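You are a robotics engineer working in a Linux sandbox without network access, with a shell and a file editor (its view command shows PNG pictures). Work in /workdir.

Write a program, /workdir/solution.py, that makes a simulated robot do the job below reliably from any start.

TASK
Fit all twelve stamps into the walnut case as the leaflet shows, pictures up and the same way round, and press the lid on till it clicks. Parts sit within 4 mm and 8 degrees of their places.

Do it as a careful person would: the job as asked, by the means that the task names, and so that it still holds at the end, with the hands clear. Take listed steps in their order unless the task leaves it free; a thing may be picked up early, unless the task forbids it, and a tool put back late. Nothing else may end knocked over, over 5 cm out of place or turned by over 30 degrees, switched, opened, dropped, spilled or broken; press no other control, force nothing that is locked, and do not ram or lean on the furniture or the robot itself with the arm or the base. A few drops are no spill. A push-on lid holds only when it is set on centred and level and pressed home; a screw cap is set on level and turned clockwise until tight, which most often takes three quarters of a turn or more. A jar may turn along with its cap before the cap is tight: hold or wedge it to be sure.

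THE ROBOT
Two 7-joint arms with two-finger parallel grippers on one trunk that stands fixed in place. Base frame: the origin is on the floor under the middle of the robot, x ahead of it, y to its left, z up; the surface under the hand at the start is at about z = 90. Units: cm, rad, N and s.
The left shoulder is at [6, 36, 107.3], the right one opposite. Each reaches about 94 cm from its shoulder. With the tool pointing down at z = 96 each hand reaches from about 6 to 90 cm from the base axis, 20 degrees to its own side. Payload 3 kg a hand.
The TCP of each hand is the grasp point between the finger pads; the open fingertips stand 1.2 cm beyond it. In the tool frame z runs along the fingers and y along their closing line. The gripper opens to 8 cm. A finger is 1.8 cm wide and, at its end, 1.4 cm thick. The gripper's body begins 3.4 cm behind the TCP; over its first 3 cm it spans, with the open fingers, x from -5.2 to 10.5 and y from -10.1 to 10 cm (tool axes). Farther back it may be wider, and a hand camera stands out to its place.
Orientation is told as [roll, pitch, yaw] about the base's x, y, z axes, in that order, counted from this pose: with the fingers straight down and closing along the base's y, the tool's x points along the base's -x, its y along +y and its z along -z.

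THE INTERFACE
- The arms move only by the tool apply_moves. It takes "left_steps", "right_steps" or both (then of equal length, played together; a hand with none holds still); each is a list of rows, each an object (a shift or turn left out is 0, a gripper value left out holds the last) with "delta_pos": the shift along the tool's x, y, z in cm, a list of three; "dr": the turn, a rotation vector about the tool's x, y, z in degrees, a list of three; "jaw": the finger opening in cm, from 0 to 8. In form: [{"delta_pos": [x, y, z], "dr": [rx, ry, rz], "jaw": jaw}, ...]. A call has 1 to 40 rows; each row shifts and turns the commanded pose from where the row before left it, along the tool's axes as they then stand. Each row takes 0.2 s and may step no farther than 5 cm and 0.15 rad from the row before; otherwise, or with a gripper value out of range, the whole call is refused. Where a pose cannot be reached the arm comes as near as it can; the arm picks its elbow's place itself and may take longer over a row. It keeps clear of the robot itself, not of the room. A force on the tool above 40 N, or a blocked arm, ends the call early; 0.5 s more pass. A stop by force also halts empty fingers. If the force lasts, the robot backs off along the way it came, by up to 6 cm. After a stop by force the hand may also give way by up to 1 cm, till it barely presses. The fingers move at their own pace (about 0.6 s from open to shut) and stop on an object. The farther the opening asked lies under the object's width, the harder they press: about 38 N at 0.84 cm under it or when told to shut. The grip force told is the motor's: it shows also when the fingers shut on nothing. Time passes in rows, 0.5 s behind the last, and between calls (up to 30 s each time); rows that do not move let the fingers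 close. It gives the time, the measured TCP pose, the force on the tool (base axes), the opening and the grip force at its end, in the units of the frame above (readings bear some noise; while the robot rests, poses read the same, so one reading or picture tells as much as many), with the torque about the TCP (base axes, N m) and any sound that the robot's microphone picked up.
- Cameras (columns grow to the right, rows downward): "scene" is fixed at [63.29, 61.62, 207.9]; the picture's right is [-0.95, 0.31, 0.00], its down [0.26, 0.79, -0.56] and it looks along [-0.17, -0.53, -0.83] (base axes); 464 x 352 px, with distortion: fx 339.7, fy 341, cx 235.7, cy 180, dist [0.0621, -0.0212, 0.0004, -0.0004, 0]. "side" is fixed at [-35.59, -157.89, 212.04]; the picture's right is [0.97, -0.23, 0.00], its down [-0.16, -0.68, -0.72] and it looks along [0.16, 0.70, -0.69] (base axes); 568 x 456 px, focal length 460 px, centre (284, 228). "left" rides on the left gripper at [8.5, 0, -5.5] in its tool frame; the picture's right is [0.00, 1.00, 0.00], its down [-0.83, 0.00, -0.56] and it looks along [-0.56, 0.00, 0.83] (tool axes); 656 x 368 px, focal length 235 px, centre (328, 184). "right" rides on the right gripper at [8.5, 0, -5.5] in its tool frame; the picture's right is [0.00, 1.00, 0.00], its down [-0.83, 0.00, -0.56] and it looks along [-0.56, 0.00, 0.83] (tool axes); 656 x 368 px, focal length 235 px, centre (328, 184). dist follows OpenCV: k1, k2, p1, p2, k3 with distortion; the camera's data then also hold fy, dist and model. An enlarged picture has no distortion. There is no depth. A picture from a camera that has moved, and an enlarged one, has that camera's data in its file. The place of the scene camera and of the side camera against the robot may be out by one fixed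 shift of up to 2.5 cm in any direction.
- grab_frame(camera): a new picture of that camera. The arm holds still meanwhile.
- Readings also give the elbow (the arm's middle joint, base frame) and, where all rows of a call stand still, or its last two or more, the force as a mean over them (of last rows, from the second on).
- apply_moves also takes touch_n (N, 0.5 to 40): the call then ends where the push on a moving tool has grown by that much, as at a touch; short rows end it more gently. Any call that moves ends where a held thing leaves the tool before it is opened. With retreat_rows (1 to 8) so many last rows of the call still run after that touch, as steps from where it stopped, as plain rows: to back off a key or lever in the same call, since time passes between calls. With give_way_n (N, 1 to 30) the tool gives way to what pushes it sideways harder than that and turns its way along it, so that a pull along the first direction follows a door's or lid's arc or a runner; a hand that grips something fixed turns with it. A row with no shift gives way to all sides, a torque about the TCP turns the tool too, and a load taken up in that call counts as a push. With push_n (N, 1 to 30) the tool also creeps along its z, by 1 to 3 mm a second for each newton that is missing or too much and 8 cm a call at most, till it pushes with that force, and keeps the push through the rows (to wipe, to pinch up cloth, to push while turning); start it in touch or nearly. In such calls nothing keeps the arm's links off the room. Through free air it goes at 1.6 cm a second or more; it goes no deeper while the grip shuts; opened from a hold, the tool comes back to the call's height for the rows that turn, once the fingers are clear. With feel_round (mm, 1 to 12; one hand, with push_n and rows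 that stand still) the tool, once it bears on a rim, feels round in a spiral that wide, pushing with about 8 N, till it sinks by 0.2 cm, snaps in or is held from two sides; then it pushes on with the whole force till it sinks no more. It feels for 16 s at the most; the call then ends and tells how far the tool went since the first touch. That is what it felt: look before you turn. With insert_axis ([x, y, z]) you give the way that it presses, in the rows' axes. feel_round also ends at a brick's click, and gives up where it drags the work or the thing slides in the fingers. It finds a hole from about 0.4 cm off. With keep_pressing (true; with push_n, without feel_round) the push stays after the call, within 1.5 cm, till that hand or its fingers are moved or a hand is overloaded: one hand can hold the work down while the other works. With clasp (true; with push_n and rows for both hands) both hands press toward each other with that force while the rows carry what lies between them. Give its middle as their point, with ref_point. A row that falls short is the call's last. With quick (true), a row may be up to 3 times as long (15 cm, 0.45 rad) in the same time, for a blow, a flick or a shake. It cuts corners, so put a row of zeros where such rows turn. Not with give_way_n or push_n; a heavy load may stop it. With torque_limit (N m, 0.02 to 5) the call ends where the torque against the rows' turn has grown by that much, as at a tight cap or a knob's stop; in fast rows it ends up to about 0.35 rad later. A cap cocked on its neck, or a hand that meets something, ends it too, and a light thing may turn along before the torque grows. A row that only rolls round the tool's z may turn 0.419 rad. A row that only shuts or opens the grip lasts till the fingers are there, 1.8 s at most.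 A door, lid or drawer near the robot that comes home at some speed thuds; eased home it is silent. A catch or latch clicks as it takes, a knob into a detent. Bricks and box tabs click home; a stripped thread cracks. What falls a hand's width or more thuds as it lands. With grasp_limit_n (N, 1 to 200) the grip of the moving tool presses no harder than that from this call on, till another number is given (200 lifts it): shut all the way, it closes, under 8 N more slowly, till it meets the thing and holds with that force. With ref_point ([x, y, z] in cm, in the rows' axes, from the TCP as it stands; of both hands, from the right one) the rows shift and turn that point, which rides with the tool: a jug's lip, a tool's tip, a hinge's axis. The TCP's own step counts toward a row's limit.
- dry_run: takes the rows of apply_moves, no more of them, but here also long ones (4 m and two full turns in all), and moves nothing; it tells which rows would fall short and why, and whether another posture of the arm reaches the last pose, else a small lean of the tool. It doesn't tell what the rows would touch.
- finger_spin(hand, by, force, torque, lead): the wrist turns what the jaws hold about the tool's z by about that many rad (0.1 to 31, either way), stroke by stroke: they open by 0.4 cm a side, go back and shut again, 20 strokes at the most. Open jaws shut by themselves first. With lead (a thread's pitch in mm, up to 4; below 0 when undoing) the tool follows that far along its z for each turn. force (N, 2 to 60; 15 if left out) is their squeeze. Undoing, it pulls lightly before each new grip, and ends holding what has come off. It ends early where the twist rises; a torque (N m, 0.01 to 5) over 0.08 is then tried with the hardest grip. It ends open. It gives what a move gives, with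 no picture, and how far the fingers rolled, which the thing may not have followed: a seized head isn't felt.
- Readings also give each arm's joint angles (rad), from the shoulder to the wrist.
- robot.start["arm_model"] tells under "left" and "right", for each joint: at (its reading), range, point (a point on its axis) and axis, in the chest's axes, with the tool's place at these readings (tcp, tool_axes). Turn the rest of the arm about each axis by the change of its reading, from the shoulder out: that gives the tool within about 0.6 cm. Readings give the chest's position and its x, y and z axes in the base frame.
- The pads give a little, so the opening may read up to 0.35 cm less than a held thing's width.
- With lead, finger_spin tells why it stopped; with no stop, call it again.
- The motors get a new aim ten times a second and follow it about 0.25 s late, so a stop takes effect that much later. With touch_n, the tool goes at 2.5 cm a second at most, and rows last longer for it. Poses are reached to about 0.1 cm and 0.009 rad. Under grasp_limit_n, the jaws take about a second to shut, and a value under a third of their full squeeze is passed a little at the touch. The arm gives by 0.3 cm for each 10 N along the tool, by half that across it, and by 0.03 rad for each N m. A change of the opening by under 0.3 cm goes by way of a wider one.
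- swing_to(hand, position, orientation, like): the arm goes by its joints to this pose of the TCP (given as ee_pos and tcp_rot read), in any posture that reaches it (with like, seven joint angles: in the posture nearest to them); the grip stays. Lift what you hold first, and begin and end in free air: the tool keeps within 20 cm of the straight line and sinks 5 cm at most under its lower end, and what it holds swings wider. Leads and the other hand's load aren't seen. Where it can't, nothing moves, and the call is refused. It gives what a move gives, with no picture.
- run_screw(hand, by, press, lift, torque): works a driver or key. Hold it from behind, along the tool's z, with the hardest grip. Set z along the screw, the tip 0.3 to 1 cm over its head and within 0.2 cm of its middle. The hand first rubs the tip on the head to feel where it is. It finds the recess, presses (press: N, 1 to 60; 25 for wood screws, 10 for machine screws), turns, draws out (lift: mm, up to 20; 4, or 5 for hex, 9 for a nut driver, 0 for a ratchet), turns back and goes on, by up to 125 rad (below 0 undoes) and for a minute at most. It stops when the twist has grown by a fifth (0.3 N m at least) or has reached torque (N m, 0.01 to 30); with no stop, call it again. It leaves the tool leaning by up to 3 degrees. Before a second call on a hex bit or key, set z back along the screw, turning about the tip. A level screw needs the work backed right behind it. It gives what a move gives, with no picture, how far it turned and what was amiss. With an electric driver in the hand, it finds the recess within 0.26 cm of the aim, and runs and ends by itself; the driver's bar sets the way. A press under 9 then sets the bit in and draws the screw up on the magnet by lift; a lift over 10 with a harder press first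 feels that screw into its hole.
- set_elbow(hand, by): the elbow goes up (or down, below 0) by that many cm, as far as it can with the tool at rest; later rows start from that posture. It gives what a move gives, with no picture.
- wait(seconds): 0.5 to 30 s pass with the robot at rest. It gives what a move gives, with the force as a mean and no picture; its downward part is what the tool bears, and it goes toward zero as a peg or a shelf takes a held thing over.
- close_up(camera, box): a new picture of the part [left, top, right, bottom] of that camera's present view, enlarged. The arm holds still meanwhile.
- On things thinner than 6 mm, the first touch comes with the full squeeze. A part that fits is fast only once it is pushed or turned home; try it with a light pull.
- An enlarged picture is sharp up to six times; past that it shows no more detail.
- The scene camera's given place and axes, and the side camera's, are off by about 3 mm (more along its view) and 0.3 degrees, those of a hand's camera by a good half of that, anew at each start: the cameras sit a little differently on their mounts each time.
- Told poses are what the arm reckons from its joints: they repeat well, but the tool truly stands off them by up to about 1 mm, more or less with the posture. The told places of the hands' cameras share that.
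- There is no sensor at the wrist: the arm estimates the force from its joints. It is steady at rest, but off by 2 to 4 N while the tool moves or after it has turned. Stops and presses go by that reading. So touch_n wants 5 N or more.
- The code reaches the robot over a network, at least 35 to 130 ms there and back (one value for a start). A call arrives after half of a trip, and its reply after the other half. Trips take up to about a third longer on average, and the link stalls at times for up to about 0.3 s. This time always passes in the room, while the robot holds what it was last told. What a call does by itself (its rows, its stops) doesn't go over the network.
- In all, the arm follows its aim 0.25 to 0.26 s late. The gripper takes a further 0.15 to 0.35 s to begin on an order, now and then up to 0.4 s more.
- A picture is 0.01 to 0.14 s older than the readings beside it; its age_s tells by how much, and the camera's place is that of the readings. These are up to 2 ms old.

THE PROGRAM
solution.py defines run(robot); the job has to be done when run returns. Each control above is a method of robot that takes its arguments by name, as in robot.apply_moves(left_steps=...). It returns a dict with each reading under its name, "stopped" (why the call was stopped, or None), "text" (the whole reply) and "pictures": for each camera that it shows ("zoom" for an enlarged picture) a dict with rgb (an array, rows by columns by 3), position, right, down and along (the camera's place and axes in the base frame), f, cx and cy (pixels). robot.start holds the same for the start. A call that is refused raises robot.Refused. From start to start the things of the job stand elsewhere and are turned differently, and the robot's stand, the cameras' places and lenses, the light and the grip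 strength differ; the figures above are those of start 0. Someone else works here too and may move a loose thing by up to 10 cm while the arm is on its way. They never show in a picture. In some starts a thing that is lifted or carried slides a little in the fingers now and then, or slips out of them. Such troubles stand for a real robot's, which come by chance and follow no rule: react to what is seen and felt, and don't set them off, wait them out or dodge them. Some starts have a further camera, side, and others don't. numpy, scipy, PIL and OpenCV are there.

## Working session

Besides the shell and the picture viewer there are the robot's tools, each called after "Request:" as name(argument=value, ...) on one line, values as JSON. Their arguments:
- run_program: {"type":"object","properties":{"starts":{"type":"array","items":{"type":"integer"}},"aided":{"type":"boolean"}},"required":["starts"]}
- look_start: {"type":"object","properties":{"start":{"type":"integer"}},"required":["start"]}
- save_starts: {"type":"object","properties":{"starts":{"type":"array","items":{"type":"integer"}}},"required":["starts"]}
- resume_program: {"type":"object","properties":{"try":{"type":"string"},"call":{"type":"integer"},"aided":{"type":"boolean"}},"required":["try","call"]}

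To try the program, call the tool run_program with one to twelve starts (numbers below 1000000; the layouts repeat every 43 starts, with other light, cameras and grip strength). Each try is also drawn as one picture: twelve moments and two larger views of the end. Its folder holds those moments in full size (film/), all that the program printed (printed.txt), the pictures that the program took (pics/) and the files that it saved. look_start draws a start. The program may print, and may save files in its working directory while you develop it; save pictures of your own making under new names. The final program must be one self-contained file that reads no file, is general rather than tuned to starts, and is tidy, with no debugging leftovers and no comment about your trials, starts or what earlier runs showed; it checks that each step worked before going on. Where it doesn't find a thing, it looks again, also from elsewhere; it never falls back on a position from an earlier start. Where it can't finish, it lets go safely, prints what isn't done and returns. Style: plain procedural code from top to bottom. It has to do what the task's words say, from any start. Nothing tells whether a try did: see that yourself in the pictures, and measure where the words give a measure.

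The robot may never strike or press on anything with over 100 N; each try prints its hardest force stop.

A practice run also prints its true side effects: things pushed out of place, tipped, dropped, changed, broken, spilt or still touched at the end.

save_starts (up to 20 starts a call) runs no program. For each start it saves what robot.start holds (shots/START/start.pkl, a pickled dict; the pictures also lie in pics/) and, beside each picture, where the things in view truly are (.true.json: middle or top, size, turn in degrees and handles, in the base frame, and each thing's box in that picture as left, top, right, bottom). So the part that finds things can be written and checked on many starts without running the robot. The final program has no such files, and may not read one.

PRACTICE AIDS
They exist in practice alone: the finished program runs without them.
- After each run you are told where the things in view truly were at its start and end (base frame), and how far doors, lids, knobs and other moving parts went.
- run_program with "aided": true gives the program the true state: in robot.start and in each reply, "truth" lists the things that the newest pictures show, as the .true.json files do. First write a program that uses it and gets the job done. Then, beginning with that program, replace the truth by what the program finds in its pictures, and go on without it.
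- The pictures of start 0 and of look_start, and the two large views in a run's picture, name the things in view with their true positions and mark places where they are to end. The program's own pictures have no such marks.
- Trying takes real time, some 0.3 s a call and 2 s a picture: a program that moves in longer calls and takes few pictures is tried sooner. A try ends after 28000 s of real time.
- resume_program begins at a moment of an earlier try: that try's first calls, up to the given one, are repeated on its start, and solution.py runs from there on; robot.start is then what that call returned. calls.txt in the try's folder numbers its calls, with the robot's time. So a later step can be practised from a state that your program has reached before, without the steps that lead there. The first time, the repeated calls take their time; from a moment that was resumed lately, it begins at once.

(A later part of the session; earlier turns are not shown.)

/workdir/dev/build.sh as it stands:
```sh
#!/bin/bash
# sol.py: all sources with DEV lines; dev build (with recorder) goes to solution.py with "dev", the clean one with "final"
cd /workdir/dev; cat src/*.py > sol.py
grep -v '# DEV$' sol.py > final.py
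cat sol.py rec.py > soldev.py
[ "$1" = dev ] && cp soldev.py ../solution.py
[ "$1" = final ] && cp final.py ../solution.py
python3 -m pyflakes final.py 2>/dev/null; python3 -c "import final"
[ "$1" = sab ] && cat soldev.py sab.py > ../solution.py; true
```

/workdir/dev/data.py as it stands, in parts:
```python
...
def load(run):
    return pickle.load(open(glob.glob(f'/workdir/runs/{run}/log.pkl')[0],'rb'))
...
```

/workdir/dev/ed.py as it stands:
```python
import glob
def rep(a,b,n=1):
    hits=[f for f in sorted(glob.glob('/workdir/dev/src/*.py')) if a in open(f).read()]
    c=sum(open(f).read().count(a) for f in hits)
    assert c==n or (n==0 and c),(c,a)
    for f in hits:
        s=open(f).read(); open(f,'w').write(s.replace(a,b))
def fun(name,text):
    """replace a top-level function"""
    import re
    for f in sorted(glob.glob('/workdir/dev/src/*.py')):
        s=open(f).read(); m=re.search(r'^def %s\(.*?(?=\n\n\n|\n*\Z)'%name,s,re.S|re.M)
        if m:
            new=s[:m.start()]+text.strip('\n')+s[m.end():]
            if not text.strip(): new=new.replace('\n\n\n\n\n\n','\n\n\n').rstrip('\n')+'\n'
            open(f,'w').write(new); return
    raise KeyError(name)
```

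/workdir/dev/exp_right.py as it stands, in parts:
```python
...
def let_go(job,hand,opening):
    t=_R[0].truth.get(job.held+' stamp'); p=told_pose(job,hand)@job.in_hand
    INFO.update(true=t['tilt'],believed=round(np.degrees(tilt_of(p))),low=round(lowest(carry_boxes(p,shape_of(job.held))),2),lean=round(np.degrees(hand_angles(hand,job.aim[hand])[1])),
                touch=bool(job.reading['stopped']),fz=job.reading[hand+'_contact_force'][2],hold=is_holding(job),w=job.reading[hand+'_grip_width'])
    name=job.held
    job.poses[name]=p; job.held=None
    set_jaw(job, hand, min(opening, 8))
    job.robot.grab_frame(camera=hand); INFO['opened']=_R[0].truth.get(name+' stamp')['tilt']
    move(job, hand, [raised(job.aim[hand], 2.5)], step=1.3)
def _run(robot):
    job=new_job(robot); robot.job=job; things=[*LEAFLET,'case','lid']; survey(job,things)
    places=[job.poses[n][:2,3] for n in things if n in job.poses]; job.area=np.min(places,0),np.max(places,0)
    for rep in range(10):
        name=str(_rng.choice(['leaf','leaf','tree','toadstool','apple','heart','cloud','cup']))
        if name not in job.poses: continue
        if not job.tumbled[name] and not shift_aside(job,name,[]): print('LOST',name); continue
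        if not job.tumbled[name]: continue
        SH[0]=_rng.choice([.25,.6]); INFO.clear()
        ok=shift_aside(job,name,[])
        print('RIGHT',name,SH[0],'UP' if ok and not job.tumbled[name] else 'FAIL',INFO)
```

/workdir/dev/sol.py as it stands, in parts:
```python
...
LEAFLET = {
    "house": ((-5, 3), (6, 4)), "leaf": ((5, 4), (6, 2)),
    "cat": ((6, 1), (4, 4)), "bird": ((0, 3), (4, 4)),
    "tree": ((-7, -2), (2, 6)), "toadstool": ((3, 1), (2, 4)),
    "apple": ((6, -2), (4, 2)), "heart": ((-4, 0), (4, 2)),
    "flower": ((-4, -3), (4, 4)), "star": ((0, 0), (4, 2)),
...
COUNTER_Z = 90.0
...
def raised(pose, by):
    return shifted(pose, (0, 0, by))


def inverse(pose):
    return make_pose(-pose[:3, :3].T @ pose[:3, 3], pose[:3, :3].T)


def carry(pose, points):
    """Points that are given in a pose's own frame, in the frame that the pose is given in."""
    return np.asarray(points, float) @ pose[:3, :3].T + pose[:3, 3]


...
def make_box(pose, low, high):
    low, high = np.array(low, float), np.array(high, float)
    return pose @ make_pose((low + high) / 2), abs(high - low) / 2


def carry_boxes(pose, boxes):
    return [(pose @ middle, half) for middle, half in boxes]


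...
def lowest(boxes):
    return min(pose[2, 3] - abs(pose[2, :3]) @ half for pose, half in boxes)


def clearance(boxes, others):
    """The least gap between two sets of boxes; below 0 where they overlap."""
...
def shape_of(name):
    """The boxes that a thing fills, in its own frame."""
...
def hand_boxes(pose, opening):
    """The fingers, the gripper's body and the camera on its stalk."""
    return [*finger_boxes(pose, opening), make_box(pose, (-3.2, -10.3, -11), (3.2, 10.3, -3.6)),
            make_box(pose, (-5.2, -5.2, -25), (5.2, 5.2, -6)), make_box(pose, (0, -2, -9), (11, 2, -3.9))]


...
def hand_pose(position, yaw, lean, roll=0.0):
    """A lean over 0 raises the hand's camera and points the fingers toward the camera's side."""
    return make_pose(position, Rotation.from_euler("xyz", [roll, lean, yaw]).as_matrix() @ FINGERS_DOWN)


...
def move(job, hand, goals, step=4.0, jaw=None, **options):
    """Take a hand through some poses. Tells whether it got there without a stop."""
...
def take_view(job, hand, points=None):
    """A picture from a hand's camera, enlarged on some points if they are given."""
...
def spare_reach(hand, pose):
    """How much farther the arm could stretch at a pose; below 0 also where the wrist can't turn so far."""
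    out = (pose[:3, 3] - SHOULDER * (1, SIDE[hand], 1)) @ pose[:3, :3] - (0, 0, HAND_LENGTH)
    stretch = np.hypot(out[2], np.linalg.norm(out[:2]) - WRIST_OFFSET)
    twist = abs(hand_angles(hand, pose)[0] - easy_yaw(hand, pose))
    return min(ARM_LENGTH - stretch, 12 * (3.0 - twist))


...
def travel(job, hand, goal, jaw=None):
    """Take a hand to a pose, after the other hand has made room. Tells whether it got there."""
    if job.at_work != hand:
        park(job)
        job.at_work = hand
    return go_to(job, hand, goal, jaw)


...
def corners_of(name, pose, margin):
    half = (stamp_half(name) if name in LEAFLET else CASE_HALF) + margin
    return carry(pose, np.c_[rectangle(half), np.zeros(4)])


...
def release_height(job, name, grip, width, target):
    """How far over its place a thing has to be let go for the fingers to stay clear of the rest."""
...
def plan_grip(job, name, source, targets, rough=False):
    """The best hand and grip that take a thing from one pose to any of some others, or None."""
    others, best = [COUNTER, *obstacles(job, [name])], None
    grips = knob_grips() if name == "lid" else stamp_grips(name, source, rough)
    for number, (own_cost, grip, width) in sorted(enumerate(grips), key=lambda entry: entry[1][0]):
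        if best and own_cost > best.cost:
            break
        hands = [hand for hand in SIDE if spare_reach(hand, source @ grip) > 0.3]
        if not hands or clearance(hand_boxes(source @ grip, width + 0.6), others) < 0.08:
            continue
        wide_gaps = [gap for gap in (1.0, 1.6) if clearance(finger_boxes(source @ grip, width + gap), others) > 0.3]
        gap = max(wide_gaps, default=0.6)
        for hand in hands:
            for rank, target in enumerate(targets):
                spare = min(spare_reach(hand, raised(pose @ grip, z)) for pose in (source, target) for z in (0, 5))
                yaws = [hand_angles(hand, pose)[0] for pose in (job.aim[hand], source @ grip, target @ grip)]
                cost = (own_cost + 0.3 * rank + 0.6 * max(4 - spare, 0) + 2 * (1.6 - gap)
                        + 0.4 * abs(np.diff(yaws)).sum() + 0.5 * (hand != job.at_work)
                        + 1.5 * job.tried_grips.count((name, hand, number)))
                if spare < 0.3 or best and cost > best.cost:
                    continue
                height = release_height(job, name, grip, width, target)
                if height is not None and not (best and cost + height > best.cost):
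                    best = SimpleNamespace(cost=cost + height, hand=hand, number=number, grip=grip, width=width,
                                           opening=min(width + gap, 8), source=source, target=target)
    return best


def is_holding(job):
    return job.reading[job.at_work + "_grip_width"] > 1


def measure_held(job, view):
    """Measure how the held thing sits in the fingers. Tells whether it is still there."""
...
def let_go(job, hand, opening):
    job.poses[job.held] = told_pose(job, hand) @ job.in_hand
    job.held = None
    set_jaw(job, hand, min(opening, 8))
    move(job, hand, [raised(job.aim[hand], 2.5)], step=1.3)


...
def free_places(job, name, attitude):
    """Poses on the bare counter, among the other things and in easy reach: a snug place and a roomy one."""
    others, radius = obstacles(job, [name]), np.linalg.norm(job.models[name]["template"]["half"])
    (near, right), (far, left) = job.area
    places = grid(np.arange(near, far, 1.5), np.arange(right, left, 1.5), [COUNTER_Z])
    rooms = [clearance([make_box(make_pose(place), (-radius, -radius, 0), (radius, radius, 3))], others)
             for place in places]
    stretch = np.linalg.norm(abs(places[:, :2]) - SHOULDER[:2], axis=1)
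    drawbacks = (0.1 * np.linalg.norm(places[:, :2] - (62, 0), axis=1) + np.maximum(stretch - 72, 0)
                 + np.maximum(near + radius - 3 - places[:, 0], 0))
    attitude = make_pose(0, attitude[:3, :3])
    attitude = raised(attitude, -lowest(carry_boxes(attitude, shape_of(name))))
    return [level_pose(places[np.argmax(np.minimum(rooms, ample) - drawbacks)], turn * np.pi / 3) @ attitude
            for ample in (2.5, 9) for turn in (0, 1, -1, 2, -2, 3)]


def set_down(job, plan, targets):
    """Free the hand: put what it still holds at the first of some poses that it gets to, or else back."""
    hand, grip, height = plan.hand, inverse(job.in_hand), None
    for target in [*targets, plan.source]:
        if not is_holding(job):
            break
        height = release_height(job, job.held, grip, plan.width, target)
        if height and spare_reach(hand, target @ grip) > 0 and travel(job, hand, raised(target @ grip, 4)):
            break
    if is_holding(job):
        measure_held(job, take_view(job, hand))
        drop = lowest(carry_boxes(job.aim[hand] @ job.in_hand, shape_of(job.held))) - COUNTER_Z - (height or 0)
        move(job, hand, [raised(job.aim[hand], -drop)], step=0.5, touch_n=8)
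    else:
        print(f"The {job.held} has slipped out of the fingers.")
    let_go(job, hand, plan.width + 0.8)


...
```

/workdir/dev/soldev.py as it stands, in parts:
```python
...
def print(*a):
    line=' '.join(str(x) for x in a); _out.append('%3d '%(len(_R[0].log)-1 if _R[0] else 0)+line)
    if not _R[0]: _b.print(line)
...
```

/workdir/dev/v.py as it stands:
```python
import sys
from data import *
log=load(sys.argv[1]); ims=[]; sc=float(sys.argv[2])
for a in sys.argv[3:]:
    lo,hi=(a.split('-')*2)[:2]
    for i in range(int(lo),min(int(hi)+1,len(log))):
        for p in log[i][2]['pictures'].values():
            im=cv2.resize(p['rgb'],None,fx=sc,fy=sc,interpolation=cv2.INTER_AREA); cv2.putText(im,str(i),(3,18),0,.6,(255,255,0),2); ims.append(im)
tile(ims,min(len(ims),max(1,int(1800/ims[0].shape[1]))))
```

```bash
cd /workdir; grep -h "RIGHT\|LOST" runs/038*/dev.txt | sed "s/np.float64//; s/[{}',()]//g" | awk '{$1="";print}' | sort -k3,4 | cut -c8-150; grep -n -B14 "LOST" runs/038_start3/dev.txt | grep -v "track\|lead\|spot" | cut -c1-170 | head; grep -n "toadstool \(left\|right\)\|STOP\|SOUND\|RIGHT toad" runs/038_start3/dev.txt | cut -c1-170
```

```text
oadstool
apple 0.25 FAIL true: 10 believed: 9 low: 90.96 lean: 61 touch: False fz: 1.5 hold: True w: 3.81 opened: 90
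apple 0.25 FAIL true: 110 believed: 106 low: 90.08 lean: -23 touch: False fz: 2.6 hold: True w: 3.8 opened: 90
cloud 0.25 FAIL true: 9 believed: 10 low: 90.58 lean: 61 touch: True fz: 2.7 hold: True w: 3.81 opened: 90
cloud 0.25 FAIL true: 9 believed: 9 low: 90.56 lean: -27 touch: False fz: 0.2 hold: True w: 3.85 opened: 90
heart 0.25 FAIL
leaf 0.25 FAIL true: 110 believed: 111 low: 90.19 lean: -30 touch: False fz: 2.1 hold: True w: 5.83 opened: 90
toadstool 0.25 FAIL true: 10 believed: 6 low: 90.97 lean: -27 touch: False fz: -0.8 hold: True w: 3.84 opened: 90
toadstool 0.25 FAIL true: 86 believed: 86 low: 89.96 lean: 22 touch: False fz: 1.0 hold: True w: 2.52 opened: 90
cloud 0.25 UP true: 17 believed: 15 low: 90.08 lean: 56 touch: False fz: -0.3 hold: True w: 1.82 opened: 0
cloud 0.25 UP true: 9 believed: 10 low: 90.21 lean: 61 touch: True fz: 0.0 hold: True w: 3.83 opened: 0
cloud 0.25 UP true: 9 believed: 4 low: 90.51 lean: -34 touch: False fz: -0.2 hold: True w: 3.81 opened: 22
cup 0.25 UP true: 14 believed: 14 low: 90.02 lean: -29 touch: False fz: 1.5 hold: True w: 5.81 opened: 0
cup 0.25 UP true: 14 believed: 14 low: 90.04 lean: 56 touch: False fz: -0.4 hold: True w: 5.81 opened: 0
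leaf 0.25 UP true: 0 believed: 17 low: 94.01 lean: -33 touch: False fz: 0.7 hold: False w: 0.0 opened: 0
leaf 0.25 UP true: 9 believed: 2 low: 90.05 lean: -27 touch: False fz: 0.7 hold: True w: 5.85 opened: 0
leaf 0.25 UP true: 9 believed: 3 low: 90.51 lean: -34 touch: False fz: 0.3 hold: True w: 5.83 opened: 0
toadstool 0.25 UP true: 9 believed: 9 low: 90.03 lean: 61 touch: False fz: 0.0 hold: True w: 3.83 opened: 0
tree 0.25 UP true: 17 believed: 17 low: 90.04 lean: -34 touch: False fz: 0.3 hold: True w: 1.85 opened: 0
tree 0.25 UP true: 9 believed: 4 low: 90.12 lean: -27 touch: False fz: 1.4 hold: True w: 5.81 opened: 0
cloud 0.6 FAIL
heart 0.6 FAIL
toadstool 0.6 FAIL true: 110 believed: 110 low: 90.55 lean: 70 touch: False fz: 0.1 hold: True w: 3.82 opened: 90
toadstool 0.6 FAIL true: 110 believed: 110 low: 90.56 lean: 70 touch: False fz: -1.8 hold: True w: 3.81 opened: 90
apple 0.6 UP true: 22 believed: 14 low: 90.14 lean: -28 touch: False fz: -0.2 hold: True w: 3.83 opened: 0
apple 0.6 UP true: 22 believed: 22 low: 90.08 lean: -28 touch: False fz: 1.5 hold: True w: 3.81 opened: 0
apple 0.6 UP true: 34 believed: 34 low: 90.07 lean: -36 touch: False fz: 0.9 hold: True w: 1.82 opened: 0
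apple 0.6 UP true: 34 believed: 34 low: 90.65 lean: 56 touch: True fz: 2.3 hold: True w: 1.82 opened: 0
cup 0.6 UP true: 34 believed: 34 low: 90.24 lean: -36 touch: False fz: 0.4 hold: True w: 5.83 opened: 0
leaf 0.6 UP true: 22 believed: 21 low: 90.05 lean: -29 touch: False fz: 0.4 hold: True w: 5.83 opened: 0
leaf 0.6 UP true: 22 believed: 22 low: 90.08 lean: -28 touch: False fz: -0.8 hold: True w: 5.81 opened: 0
tree 0.6 UP true: 21 believed: 14 low: 90.18 lean: -28 touch: False fz: -0.4 hold: True w: 5.84 opened: 0
tree 0.6 UP true: 22 believed: 13 low: 90.04 lean: -28 touch: False fz: 1.2 hold: True w: 5.81 opened: 0
60-190   UNWOUND [-0.475, 0.236, 0.665, 1.702, -0.257, 1.248, -1.744]
67-220   UNWOUND [-1.1, 0.681, 1.529, 1.74, -0.756, 1.34, -2.487]
68:229 LOST toadstool
25: 34 toadstool left cost 6.7 w 3.9 open 5.5 yaw/lean [-180.   69.] at [59.08 35.11]
31: 47   SOUND ['heard: thud']
136:332   STOP stopped in row 8 (left hand): the force on the tool changed by as much as was asked; the commanded pose now lies on the row's line, as far along as the too
```

```bash
cd /workdir; sed -n 24,32p runs/038_start3/dev.txt | cut -c1-200; grep -h -B7 "RIGHT.*'touch': True" runs/038*/dev.txt | grep -v "lead\|spot\|track" | cut -c1-140; grep -h "STOP" runs/038*/dev.txt | cut -c1-110; grep -B22 "RIGHT.*FAIL {}" runs/038*/dev.txt | grep -v "lead\|spot" | grep "cost\|grip\|RIGHT\|STOP\|MISS\|ASIDE\|track \(heart\|cloud\)" | cut -c10-150;  cd dev; python3 v.py 038_start3 0.7 39 44 45 49 50
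```

```text
 34 ASIDE 69 0 False
 34 toadstool left cost 6.7 w 3.9 open 5.5 yaw/lean [-180.   69.] at [59.08 35.11]
 36   track toadstool 1.0 0.99 [ 0.08 -0.06 -0.06] 
 38   grip 3.85 3.92
 41   UNWOUND [-1.1, 0.813, 1.613, 1.73, -0.876, 1.41, -2.519]
 43   held 1.0 0.85 [-0.09  0.   -0.09  0.1  -0.    0.1 ] loose 1.0 [-0.08 -0.   -0.1   0.2  -0.4   0.1 ]
 44   MISS [ 1.62  0.5  -0.67 -0.5  -1.4   0.  ] []
 47   SOUND ['heard: thud']
 50   UNWOUND [-1.094, 0.766, 1.578, 1.726, -0.829, 1.384, -2.548]
227   held 0.88 0.78 [-0.07  0.05 -0.12  0.    0.3  -0.  ] loose 0.96 [-0.07  0.05 -0.12  0.1   0.6  -0.  ]
228   STOP stopped in row 9 (left hand): the force on the tool changed by as much as was asked; the commanded pose now lies on the row's lin
228   MISS [ 0.46  0.02 -0.41  0.   -0.1  -0.1 ] ["stopped in row 9 (left hand): the force on the tool changed by as much as was asked; the 
235 RIGHT apple 0.6 UP {'true': 34, 'believed': 34, 'low': np.float64(90.65), 'lean': 56, 'touch': True, 'fz': 2.3, 'hold': True, 'w': 1.82,
--
 71   FALLEN cloud True 0.9 [69.58 11.05 90.64] 90 err [-0.04  0.16 -0.36] true tilt 90
 71 RIGHT cloud 0.25 FAIL {'true': 9, 'believed': 10, 'low': np.float64(90.58), 'lean': 61, 'touch': True, 'fz': 2.7, 'hold': True, 'w': 3.8
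--
263   grip 3.83 3.92
265   held 0.78 0.88 [ 0.01 -0.05  0.04 -0.3  -0.    0.5 ] loose 0.78 [ 0.01 -0.05  0.03 -0.7  -0.1   0.5 ]
266   STOP stopped in row 9 (left hand): the force on the tool changed by as much as was asked; the commanded pose now lies on the row's lin
266   MISS [ 0.05 -0.01 -0.26 -0.2  -0.1  -0.2 ] ["stopped in row 9 (left hand): the force on the tool changed by as much as was asked; the 
272 RIGHT cloud 0.25 UP {'true': 9, 'believed': 10, 'low': np.float64(90.21), 'lean': 61, 'touch': True, 'fz': 0.0, 'hold': True, 'w': 3.83,
 54   STOP stopped in row 6 (right hand): the force on the tool changed by as much as was asked; the commanded
150   STOP stopped in row 4 (right hand): the force on the tool changed by as much as was asked; the commanded
111   STOP stopped in row 10 (right hand): the force on the tool changed by as much as was asked; the commande
177   STOP stopped in row 8 (left hand): the force on the tool changed by as much as was asked; the commanded 
124   STOP stopped in row 8 (left hand): the force on the tool changed by as much as was asked; the commanded 
228   STOP stopped in row 9 (left hand): the force on the tool changed by as much as was asked; the commanded 
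332   STOP stopped in row 8 (left hand): the force on the tool changed by as much as was asked; the commanded 
 58   STOP stopped in row 9 (left hand): the force on the tool changed by as much as was asked; the commanded 
 39   STOP stopped in row 8 (right hand): the force on the tool changed by as much as was asked; the commanded
118   STOP stopped in row 8 (right hand): the force on the tool changed by as much as was asked; the commanded
266   STOP stopped in row 9 (left hand): the force on the tool changed by as much as was asked; the commanded 
start16/dev.txt- 51 ASIDE 22 0 False
start16/dev.txt- 51 heart right cost 4.7 w 3.9 open 5.5 yaw/lean [ 30. -21.] at [65.97 -8.55]
start16/dev.txt- 53   track heart 0.99 1.0 [-0.01 -0.05 -0.02] (89, 'err [-0.11 -0.05 -0.17] true tilt 90')
start16/dev.txt- 54   STOP stopped in row 6 (right hand): the force on the tool changed by as much as was asked; the commanded pose now lies 
start16/dev.txt- 54   MISS [ 0.46  0.04 -0.31  0.   -0.3  -0.2 ] ["stopped in row 6 (right hand): the force on the tool changed by as much as
start16/dev.txt- 57   track cloud 0.51 0.99 [ 0.73  0.62 -0.63] (90, 'err [-0.13  0.69  0.24] true tilt 90')
start16/dev.txt: 68 RIGHT heart 0.6 FAIL {}
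start16/dev.txt-146 RIGHT leaf 0.6 UP {'true': 22, 'believed': 21, 'low': np.float64(90.05), 'lean': -29, 'touch': False, 'fz': 0.4, 'hold': 
start16/dev.txt-146 ASIDE 9 0 False
start16/dev.txt-146 heart right cost 13.1 w 3.9 open 5.5 yaw/lean [-90. -34.] at [65.97 -8.55]
start16/dev.txt-147   MISS [-0.15 -0.21  0.18  0.2  -0.4  -0.3 ] []
start16/dev.txt-149   track heart 1.0 1.0 [ 0.   -0.03 -0.01] (91, 'err [-0.12  0.   -0.12] true tilt 90')
start16/dev.txt-150   STOP stopped in row 4 (right hand): the force on the tool changed by as much as was asked; the commanded pose now lies 
start16/dev.txt-150   MISS [ 0.56 -0.04 -0.44 -0.1  -0.2   0.2 ] ["stopped in row 4 (right hand): the force on the tool changed by as much as
start16/dev.txt-153   track cloud 0.51 0.99 [ 0.71  0.55 -0.75] (91, 'err [-0.15  0.62  0.15] true tilt 90')
start16/dev.txt:161 RIGHT heart 0.25 FAIL {}
start8/dev.txt- 92 ASIDE 22 0 False
start8/dev.txt- 92 cloud right cost 4.8 w 3.9 open 4.9 yaw/lean [150. -28.] at [65.   -1.12]
start8/dev.txt- 93   MISS [-0.18 -0.15 -0.07 -0.2   0.2   0.  ] []
start8/dev.txt- 95   track cloud 0.5 1.0 [ 0.18 -0.25  1.16] (94, 'err [0.28 0.01 0.85] true tilt 90')
start8/dev.txt:111 RIGHT cloud 0.6 FAIL {}Traceback (most recent call last):
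  File "/workdir/dev/v.py", line 9, in <module>
    tile(ims,min(len(ims),max(1,int(1800/ims[0].shape[1]))))
                                         ~~~^^^
IndexError: list index out of range
```

```bash
cd /workdir/dev; cat > /tmp/a.py <<'E'
from data import *
import os
for d in sorted(glob.glob('/workdir/runs/038*')+glob.glob('/workdir/runs/029*')+glob.glob('/workdir/runs/024*')):
    if not os.path.exists(d+'/log.pkl'): continue
    log=load(os.path.basename(d))
    for i,(n,k,r) in enumerate(log):
        if n=='apply_moves' and k.get('touch_n') in (8,10):
            h='left' if 'left_steps' in k else 'right'
            roll,lean,yaw=np.degrees(r[h+'_tcp_rot']); p=r[h+'_ee_pos']
            if lean>46 or lean<-25 and r['stopped']: print('%4.0f z %.2f roll %3.0f yaw %4.0f x %.0f y %.0f'%(lean,p[2]-90,roll,yaw,p[0],p[1]),'STOP' if r['stopped'] else '',k['touch_n'],os.path.basename(d),i)
    del log
E
./p /tmp/a.py | sort -n
```

```text
 -28 z 2.18 roll   0 yaw -120 x 68 y 6 STOP 8 024_start25 330
  47 z 2.31 roll   0 yaw  120 x 60 y 6  8 029_start97 228
  47 z 2.45 roll  -0 yaw -139 x 62 y -8  10 038_start27 90
  47 z 2.51 roll  -0 yaw  178 x 63 y 0  10 029_start50 240
  47 z 2.67 roll  -0 yaw -147 x 70 y -1  10 024_start24 143
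  47 z 2.69 roll  21 yaw  -69 x 59 y -3  8 029_start46 241
  47 z 2.76 roll   0 yaw -164 x 71 y -1  10 024_start24 206
  47 z 2.77 roll   0 yaw -100 x 81 y -16  10 024_start25 140
  47 z 2.94 roll   0 yaw   72 x 65 y -9  10 024_start27 81
  47 z 2.94 roll  -1 yaw  -31 x 58 y 21  10 038_start3 379
  47 z 3.04 roll  -0 yaw -120 x 58 y -1  8 029_start46 162
  47 z 3.07 roll   0 yaw  -31 x 66 y -8 STOP 10 038_start16 54
  47 z 3.15 roll  -0 yaw  143 x 61 y 7  10 038_start8 135
  47 z 3.20 roll   0 yaw -100 x 81 y -15  8 024_start25 144
  47 z 3.23 roll   0 yaw  148 x 62 y -42  10 038_start24 141
  47 z 3.23 roll   0 yaw -164 x 71 y 26  10 038_start27 60
  47 z 3.27 roll  -0 yaw  -31 x 66 y -9 STOP 10 038_start16 150
  47 z 3.27 roll  -0 yaw -145 x 82 y -10  10 038_start16 35
  47 z 3.28 roll   0 yaw  148 x 60 y -0  10 038_start16 25
  47 z 3.34 roll   0 yaw -179 x 76 y -18  10 038_start24 241
  47 z 3.36 roll   0 yaw -158 x 63 y -17  10 038_start8 223
  47 z 4.55 roll   1 yaw  151 x 62 y -42  10 038_start24 128
  48 z 1.96 roll   0 yaw -150 x 61 y -1  8 024_start25 646
  48 z 2.09 roll  -0 yaw -150 x 59 y -15  8 024_start25 519
  48 z 2.25 roll   0 yaw -150 x 58 y 17  8 038_start16 118
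  48 z 3.45 roll   0 yaw  -90 x 70 y 17 STOP 8 038_start27 124
  48 z 4.08 roll   0 yaw  143 x 94 y -28  10 029_start50 362
  49 z 2.40 roll   0 yaw  150 x 58 y -13  8 038_start24 255
  49 z 2.70 roll   0 yaw -150 x 62 y -8  8 038_start27 74
  49 z 3.77 roll   0 yaw   60 x 66 y -1  8 038_start16 169
  50 z 2.03 roll   0 yaw -180 x 62 y 21  8 024_start25 310
  54 z 2.24 roll   0 yaw   93 x 70 y 10  10 038_start32363 74
  54 z 2.47 roll  -0 yaw   92 x 62 y 22  10 038_start8 206
  54 z 2.66 roll   1 yaw  169 x 59 y 5  10 038_start16 94
  54 z 2.66 roll  -0 yaw -175 x 60 y 12  10 038_start24 60
  54 z 3.30 roll   0 yaw  108 x 83 y 12  10 038_start8 75
  56 z 2.54 roll  -0 yaw  -90 x 62 y -45  8 038_start24 163
  56 z 2.67 roll  -0 yaw  180 x 55 y 0  8 038_start16 213
  56 z 4.07 roll   3 yaw   69 x 70 y 5  10 029_start97 84
  56 z 4.30 roll   0 yaw   60 x 74 y 15 STOP 8 038_start27 228
  61 z 1.80 roll  -0 yaw  180 x 59 y -4  8 038_start8 186
  61 z 1.86 roll   1 yaw   90 x 76 y 25 STOP 8 038_start8 266
  61 z 2.09 roll  -0 yaw  180 x 61 y 16  8 038_start32363 121
  61 z 2.26 roll   0 yaw   90 x 70 y 9 STOP 8 038_start32363 58
  61 z 3.33 roll  -1 yaw  -91 x 61 y -35  8 038_start32363 194
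  62 z 3.67 roll  -1 yaw  177 x 71 y 8  10 029_start50 302
  66 z 3.24 roll   0 yaw  -90 x 67 y 2  8 024_start111 253
  66 z 3.34 roll   0 yaw -150 x 61 y -1  8 024_start69 379
  66 z 3.58 roll   1 yaw -149 x 59 y -1  8 029_start72 284
  66 z 4.87 roll   0 yaw   60 x 63 y 4  8 029_start72 125
  67 z 4.55 roll   0 yaw  180 x 59 y 35  8 038_start3 44
  68 z 2.96 roll   1 yaw -179 x 58 y 5  8 038_start16 79
  68 z 3.05 roll  -0 yaw  149 x 60 y -0  8 038_start27 31
  68 z 3.11 roll   0 yaw  120 x 60 y 6  8 029_start97 209
  68 z 3.14 roll  -1 yaw  179 x 62 y -1 STOP 8 038_start8 39
  68 z 3.17 roll  -1 yaw -151 x 61 y -0 STOP 8 029_start50 339
  68 z 4.45 roll  -1 yaw   59 x 63 y 14  8 038_start16 226
  69 z 2.87 roll  -0 yaw  180 x 58 y 12  8 038_start24 33
  69 z 3.20 roll   1 yaw  151 x 62 y -42 STOP 8 038_start24 111
  69 z 3.20 roll  -0 yaw  150 x 62 y 7 STOP 8 038_start8 118
  69 z 3.22 roll   0 yaw   90 x 59 y 20 STOP 8 038_start3 332
  69 z 3.24 roll   0 yaw  180 x 61 y -17 STOP 8 038_start24 177
  69 z 3.79 roll  -0 yaw -120 x 61 y -2  8 024_start23 431
  70 z 2.84 roll   0 yaw -180 x 59 y -1  8 038_start8 58
  70 z 2.96 roll  -0 yaw  180 x 58 y -2  8 038_start24 196
  75 z 3.88 roll  -0 yaw -120 x 61 y -3 STOP 8 024_start23 450
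  79 z 3.99 roll  -1 yaw  179 x 58 y 4  8 038_start24 94
```

```bash
cd /workdir/dev; cat > /tmp/a.py <<'E'
from data import *
from sol import *
np.set_printoptions(precision=2,suppress=True,linewidth=200)
def pose(r,h):
    roll,lean,yaw=r[h+'_tcp_rot']; return hand_pose(r[h+'_ee_pos'],yaw,lean,roll)
for run,c,h in (('038_start16',54,'right'),('038_start16',150,'right'),('038_start27',124,'left'),('038_start27',228,'left'),('038_start32363',58,'left')):
    log=load(run); st=pickle.load(open('/workdir/runs/%s/states.pkl'%run,'rb'))[c]; P=pose(log[c][2],h)
    res=sorted((round(clearance(hand_boxes(P,log[c][2][h+'_grip_width']),carry_boxes(p,shape_of(n))),2),n) for n,p in st['poses'].items() if n!=st['held'])
    print(run,c,st['held'],res[:3], log[c][2][h+'_contact_force'],log[c][2][h+'_moment'])
    for _,n in res[:2]:
        if n in LEAFLET and not st['tumbled'][n]: print('  ',n,carry(inverse(P),corners_of(n,st['poses'][n],0)).round(1).tolist())
log=load('038_start3')
for c in (42,44): print(log[c][2]['left_joint angles'],log[c][2]['left_ee_pos'],log[c][2]['text'][:300])
print([j['range'] for j in log[0][2]['arm_model']['left']['joints']] if 'joints' in log[0][2]['arm_model']['left'] else log[0][2]['arm_model']['left'].keys())
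E
./p /tmp/a.py; ls ../runs/038_start3/pics | grep png | sed -n 24,32p | tr '\n' ' '
```

```text
038_start16 54 None [(np.float64(0.78), 'heart'), (np.float64(0.81), 'bird'), (np.float64(0.89), 'case')] [-1.2, -0.2, 0.2] [0.07, -0.1, -0.04]
   bird [[-7.3, -3.9, -7.1], [-8.2, -0.2, -7.9], [-5.6, 1.0, -5.2], [-4.8, -2.7, -4.4]]
038_start16 150 None [(np.float64(0.76), 'heart'), (np.float64(0.99), 'bird'), (np.float64(1.22), 'flower')] [1.1, 0.5, 2.3] [-0.05, -0.03, 0.08]
   bird [[-6.9, -3.9, -6.4], [-7.8, -0.1, -7.3], [-5.2, 1.1, -4.6], [-4.4, -2.7, -3.7]]
038_start27 124 None [(np.float64(-0.2), 'apple'), (np.float64(0.92), 'cup'), (np.float64(1.08), 'tree')] [0.5, 1.1, 1.0] [-0.05, -0.09, -0.12]
   apple [[0.4, 2.1, 0.6], [1.0, -1.8, 0.5], [-0.8, -2.1, 1.1], [-1.4, 1.8, 1.2]]
   cup [[-3.5, -0.9, -2.6], [-6.9, -4.0, -6.4], [-8.3, -0.6, -7.9], [-4.9, 2.5, -4.1]]
038_start27 228 None [(np.float64(-0.1), 'apple'), (np.float64(0.86), 'cat'), (np.float64(3.61), 'leaflet')] [-0.8, 0.1, 2.3] [0.03, -0.09, -0.17]
   cat [[-5.0, -6.4, -4.1], [-6.6, -3.8, -6.6], [-5.2, -0.9, -4.5], [-3.5, -3.4, -2.0]]
038_start32363 58 None [(np.float64(-0.07), 'cloud'), (np.float64(0.49), 'cat'), (np.float64(0.81), 'cup')] [-1.3, -3.8, 2.7] [0.3, -0.23, 0.24]
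   cat [[-4.0, -13.0, -7.8], [-5.9, -12.3, -11.1], [-5.6, -8.5, -10.5], [-3.7, -9.2, -7.2]]
[-1.689, 1.189, 1.471, 2.613, -2.847, 0.815, -1.403] [58.54, 35.08, 95.98] t: 82.2
left_ee_pos: [58.54, 35.08, 95.98]
left_tcp_rot: [0.0, 1.189, 3.14]
left_contact_force: [2.9, 1.1, -1.8]
left_moment: [0.0, 0.14, -0.17]
left_grip_width: 3.85
left_grip_force: 24.6
left_joint angles: [-1.689, 1.189, 1.471, 2.613, -2.847, 0.815, -1.403]
left_elbow: [10.69, 66.41, 118.3]
right
[-1.669, 1.239, 1.431, 2.608, -2.861, 0.831, -1.443] [58.53, 34.61, 94.55] t: 84.6
left_ee_pos: [58.53, 34.61, 94.55]
left_tcp_rot: [0.007, 1.173, 3.14]
left_contact_force: [-0.8, -0.2, -0.1]
left_moment: [0.0, -0.22, -0.11]
left_grip_width: 3.85
left_grip_force: 24.8
left_joint angles: [-1.669, 1.239, 1.431, 2.608, -2.861, 0.831, -1.443]
left_elbow: [11.2, 66.9, 116.49]
r
dict_keys(['at', 'range', 'point', 'axis', 'slides', 'tcp', 'tool_axes'])
038_left.png 041_left.png 045_left.png 054_left.png 057_left.png 064_left.png 066_zoom.png 067_zoom.png 068_zoom.png 
```

```bash
cd /workdir/dev; cat > /tmp/e.py <<'E'
from ed import *
rep("make_box(pose, (-5.2, -5.2, -25), (5.2, 5.2, -6))","make_box(pose, (-5.2, -5.2, -25), (5.2, 5.2, -4.4))")
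rep('''                if height is not None and not (best and cost + height > best.cost):
                    best = SimpleNamespace(cost=cost + height, hand=hand, number=number, grip=grip, width=width,
                                           opening=min(width + gap, 8), source=source, target=target)
''','''                if height is None:
                    continue
                cost += height * (10 if rough else 1)
                if not best or cost <= best.cost:
                    best = SimpleNamespace(cost=cost, hand=hand, number=number, grip=grip, width=width,
                                           opening=min(width + gap, 8), source=source, target=target)
''')
rep('''    """Poses on the bare counter, among the other things and in easy reach: a snug place and a roomy one."""''',
    '''    """Poses on the bare counter, in easy reach and away from its front edge: a snug place and a roomy one."""''')
rep('''    drawbacks = (0.1 * np.linalg.norm(places[:, :2] - (62, 0), axis=1) + np.maximum(stretch - 72, 0)
                 + np.maximum(near + radius - 3 - places[:, 0], 0))
''','''    drawbacks = (0.1 * np.linalg.norm(places[:, :2] - (64, 0), axis=1) + np.maximum(stretch - 72, 0)
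                 + 0.04 * np.maximum(near + radius + 5 - places[:, 0], 0) ** 2)
''')
fun('set_down','''
def lower(job, hand, height):
    """Lower the held thing to a height over the counter, or till it touches. Tells whether it got so far."""
    measure_held(job, take_view(job, hand))
    drop = lowest(carry_boxes(job.aim[hand] @ job.in_hand, shape_of(job.held))) - COUNTER_Z - height
    return move(job, hand, [raised(job.aim[hand], -drop)], step=0.5, touch_n=8) or job.reading["stopped"]


def set_down(job, plan, targets):
    """Free the hand: put what it still holds at the first of some poses that it gets to, or else back."""
    hand, grip, is_down = plan.hand, inverse(job.in_hand), False
    for target in [*targets, plan.source]:
        if is_down or not is_holding(job):
            break
        height = release_height(job, job.held, grip, plan.width, target)
        if height and spare_reach(hand, target @ grip) > 0 and travel(job, hand, raised(target @ grip, 4)):
            is_down = lower(job, hand, height)
    if not is_holding(job):
        print(f"The {job.held} has slipped out of the fingers.")
    elif not is_down:
        lower(job, hand, 0)
    let_go(job, hand, plan.width + 0.8)
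''')
E
./p /tmp/e.py; ./build.sh final; python3 lint.py; cat plansim.py; nproc
```

```text
unused run
run undefined {'refusal'}
blank runs [] lines 1555
# planning-only sweep: plansim.py MODE SEED REPS   (MODE: base | things | case)
from data import *
from final import *
import sys,os,time
if not os.path.exists('leaflets.pkl'):
    L={}
    for d in sorted(glob.glob('/workdir/runs/0[123]*_start*/states.pkl')):
        st=pickle.load(open(d,'rb')); s=st[max(st)] if st else {}
        if 'leaflet' in s.get('poses',{}): L[int(d.split('start')[1].split('/')[0])%43]=s['poses']['leaflet']
    pickle.dump(L,open('leaflets.pkl','wb'))
L=pickle.load(open('leaflets.pkl','rb')); M={n:stamp_model(n) for n in LEAFLET}|{'case':case_model(),'lid':lid_model()}
def make(s,rng):
    T={short(k):t for k,t in truth0(s).items()}; P={n:tpose(T[n]) for n in [*LEAFLET,'case','lid'] if n in T}
    if not -np.pi<=yaw_of(P['case'])<0: P['case']=P['case']@level_pose(0,np.pi)
    pl=[p[:2,3] for p in P.values()]; P['leaflet']=L[s]@level_pose((*rng.uniform(-.6,.6,2),0),rng.uniform(-.02,.02))
    return SimpleNamespace(poses=P,packed={},tumbled=dict.fromkeys(P,False),tried_grips=[],at_work='right',held=None,models=M,area=(np.min(pl,0),np.max(pl,0)),aim={h:hand_pose((54,68*SIDE[h],109),-2.*SIDE[h],.1) for h in SIDE})
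def displace(job,n,rng,turn):
    for _ in range(50):
        a=rng.uniform(0,7); p=shifted(job.poses[n]@level_pose(0,rng.uniform(-turn,turn)),rng.uniform(5,10)*np.array([np.cos(a),np.sin(a),0]))
        if clearance(carry_boxes(p,shape_of(n)),obstacles(job,[n]))>.8 and p[0,3]>54: job.poses[n]=p; return
def targets(job,n): return [job.poses['case']@level_pose((0,0,SHOULDER_HEIGHT+LID_HEIGHT),t) for t in (0,np.pi)] if n=='lid' else [job.poses['case']@seat_of(n,SNUG[n])]
if __name__=='__main__':
  mode=sys.argv[1]; rng=np.random.default_rng(int(sys.argv[2])); N=A=0
  for rep in range(int(sys.argv[3])):
    for s in range(31):
        job=make(s,rng)
        if mode=='case': displace(job,'case',rng,.15)
        for n in [*LEAFLET,'lid']:
            if n in job.poses:
                if mode=='things': displace(job,n,rng,3.2)
                N+=1; src=job.poses[n]
                for k in range(4):
                    p=plan_grip(job,n,job.poses[n],targets(job,n))
                    if p: break
                    for m in loose_things(job,job.poses[n][:3,3],8):
                        q=plan_aside(job,m,targets(job,n) if m==n else [])
                        if q: job.poses[m]=q.target; A+=1; break
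                    else: break
                if not p or k>1: print(s,n,'FAIL' if not p else 'ok',k,src[:2,3].round(1),round(np.degrees(yaw_of(src))),'case',job.poses['case'][:2,3].round(1),round(np.degrees(yaw_of(job.poses['case']))),'leaflet gap %.1f'%clearance(carry_boxes(job.poses['case' if mode=='case' else n] ,shape_of('case' if mode=='case' else n)),carry_boxes(job.poses['leaflet'],shape_of('leaflet'))),flush=True)
                del job.poses[n]
                if not p and mode=='case': break
            if n!='lid': job.packed[n]=seat_of(n,SNUG[n])
  print(mode,N,'picks',A,'asides')
2
```

```bash
cd /workdir/dev; mkdir -p /tmp/old; cat keep/src036/*.py | grep -v '# DEV$' > /tmp/old/final.py; sed 's/^from final import \*/import sys; sys.path.insert(0,"\/tmp\/old"); sys.modules.pop("final",None)\nfrom final import */' plansim.py > /tmp/plansim_old.py
(timeout 560 sh -c './p plansim.py base 1 2; ./p plansim.py things 2 1' > /tmp/new.txt 2>&1 &  timeout 560 sh -c './p /tmp/plansim_old.py base 1 2; ./p /tmp/plansim_old.py things 2 1' > /tmp/oldr.txt 2>&1; wait); echo NEW; cat /tmp/new.txt; echo OLD; cat /tmp/oldr.txt
```

```text
NEW
base 806 picks 53 asides
1 star FAIL 0 [104.1 -18.7] -12 case [76.   8.7] -77 leaflet gap 5.5
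4 leaf FAIL 0 [101.3  22.2] 122 case [77.  -5.8] -81 leaflet gap 3.6
12 star FAIL 0 [ 98.5 -21.6] -101 case [75.5  5. ] -100 leaflet gap 6.7
15 house ok 2 [ 94.6 -18.7] 96 case [77.4  6.3] -107 leaflet gap 10.1
21 cup FAIL 0 [99.8 26.3] -52 case [75.9 -2.1] -80 leaflet gap 7.3
things 403 picks 27 asides
OLD
base 806 picks 53 asides
1 star FAIL 0 [104.1 -18.7] -12 case [76.   8.7] -77 leaflet gap 5.5
4 leaf FAIL 0 [101.3  22.2] 122 case [77.  -5.8] -81 leaflet gap 3.6
12 star FAIL 0 [ 98.5 -21.6] -101 case [75.5  5. ] -100 leaflet gap 6.7
21 cup FAIL 0 [99.8 26.3] -52 case [75.9 -2.1] -80 leaflet gap 7.3
things 403 picks 26 asides
```

```bash
cd /workdir/dev; sed -i 's/SH\[0\]=_rng.choice(\[.25,.6\]); //' exp_right.py; sed -i "s/INFO.update(true=/INFO.update(at=p[:2,3].round().tolist(),true=/" exp_right.py; ./build.sh none; cat soldev.py exp_right.py > ../solution.py
```

```text
(no output)
```

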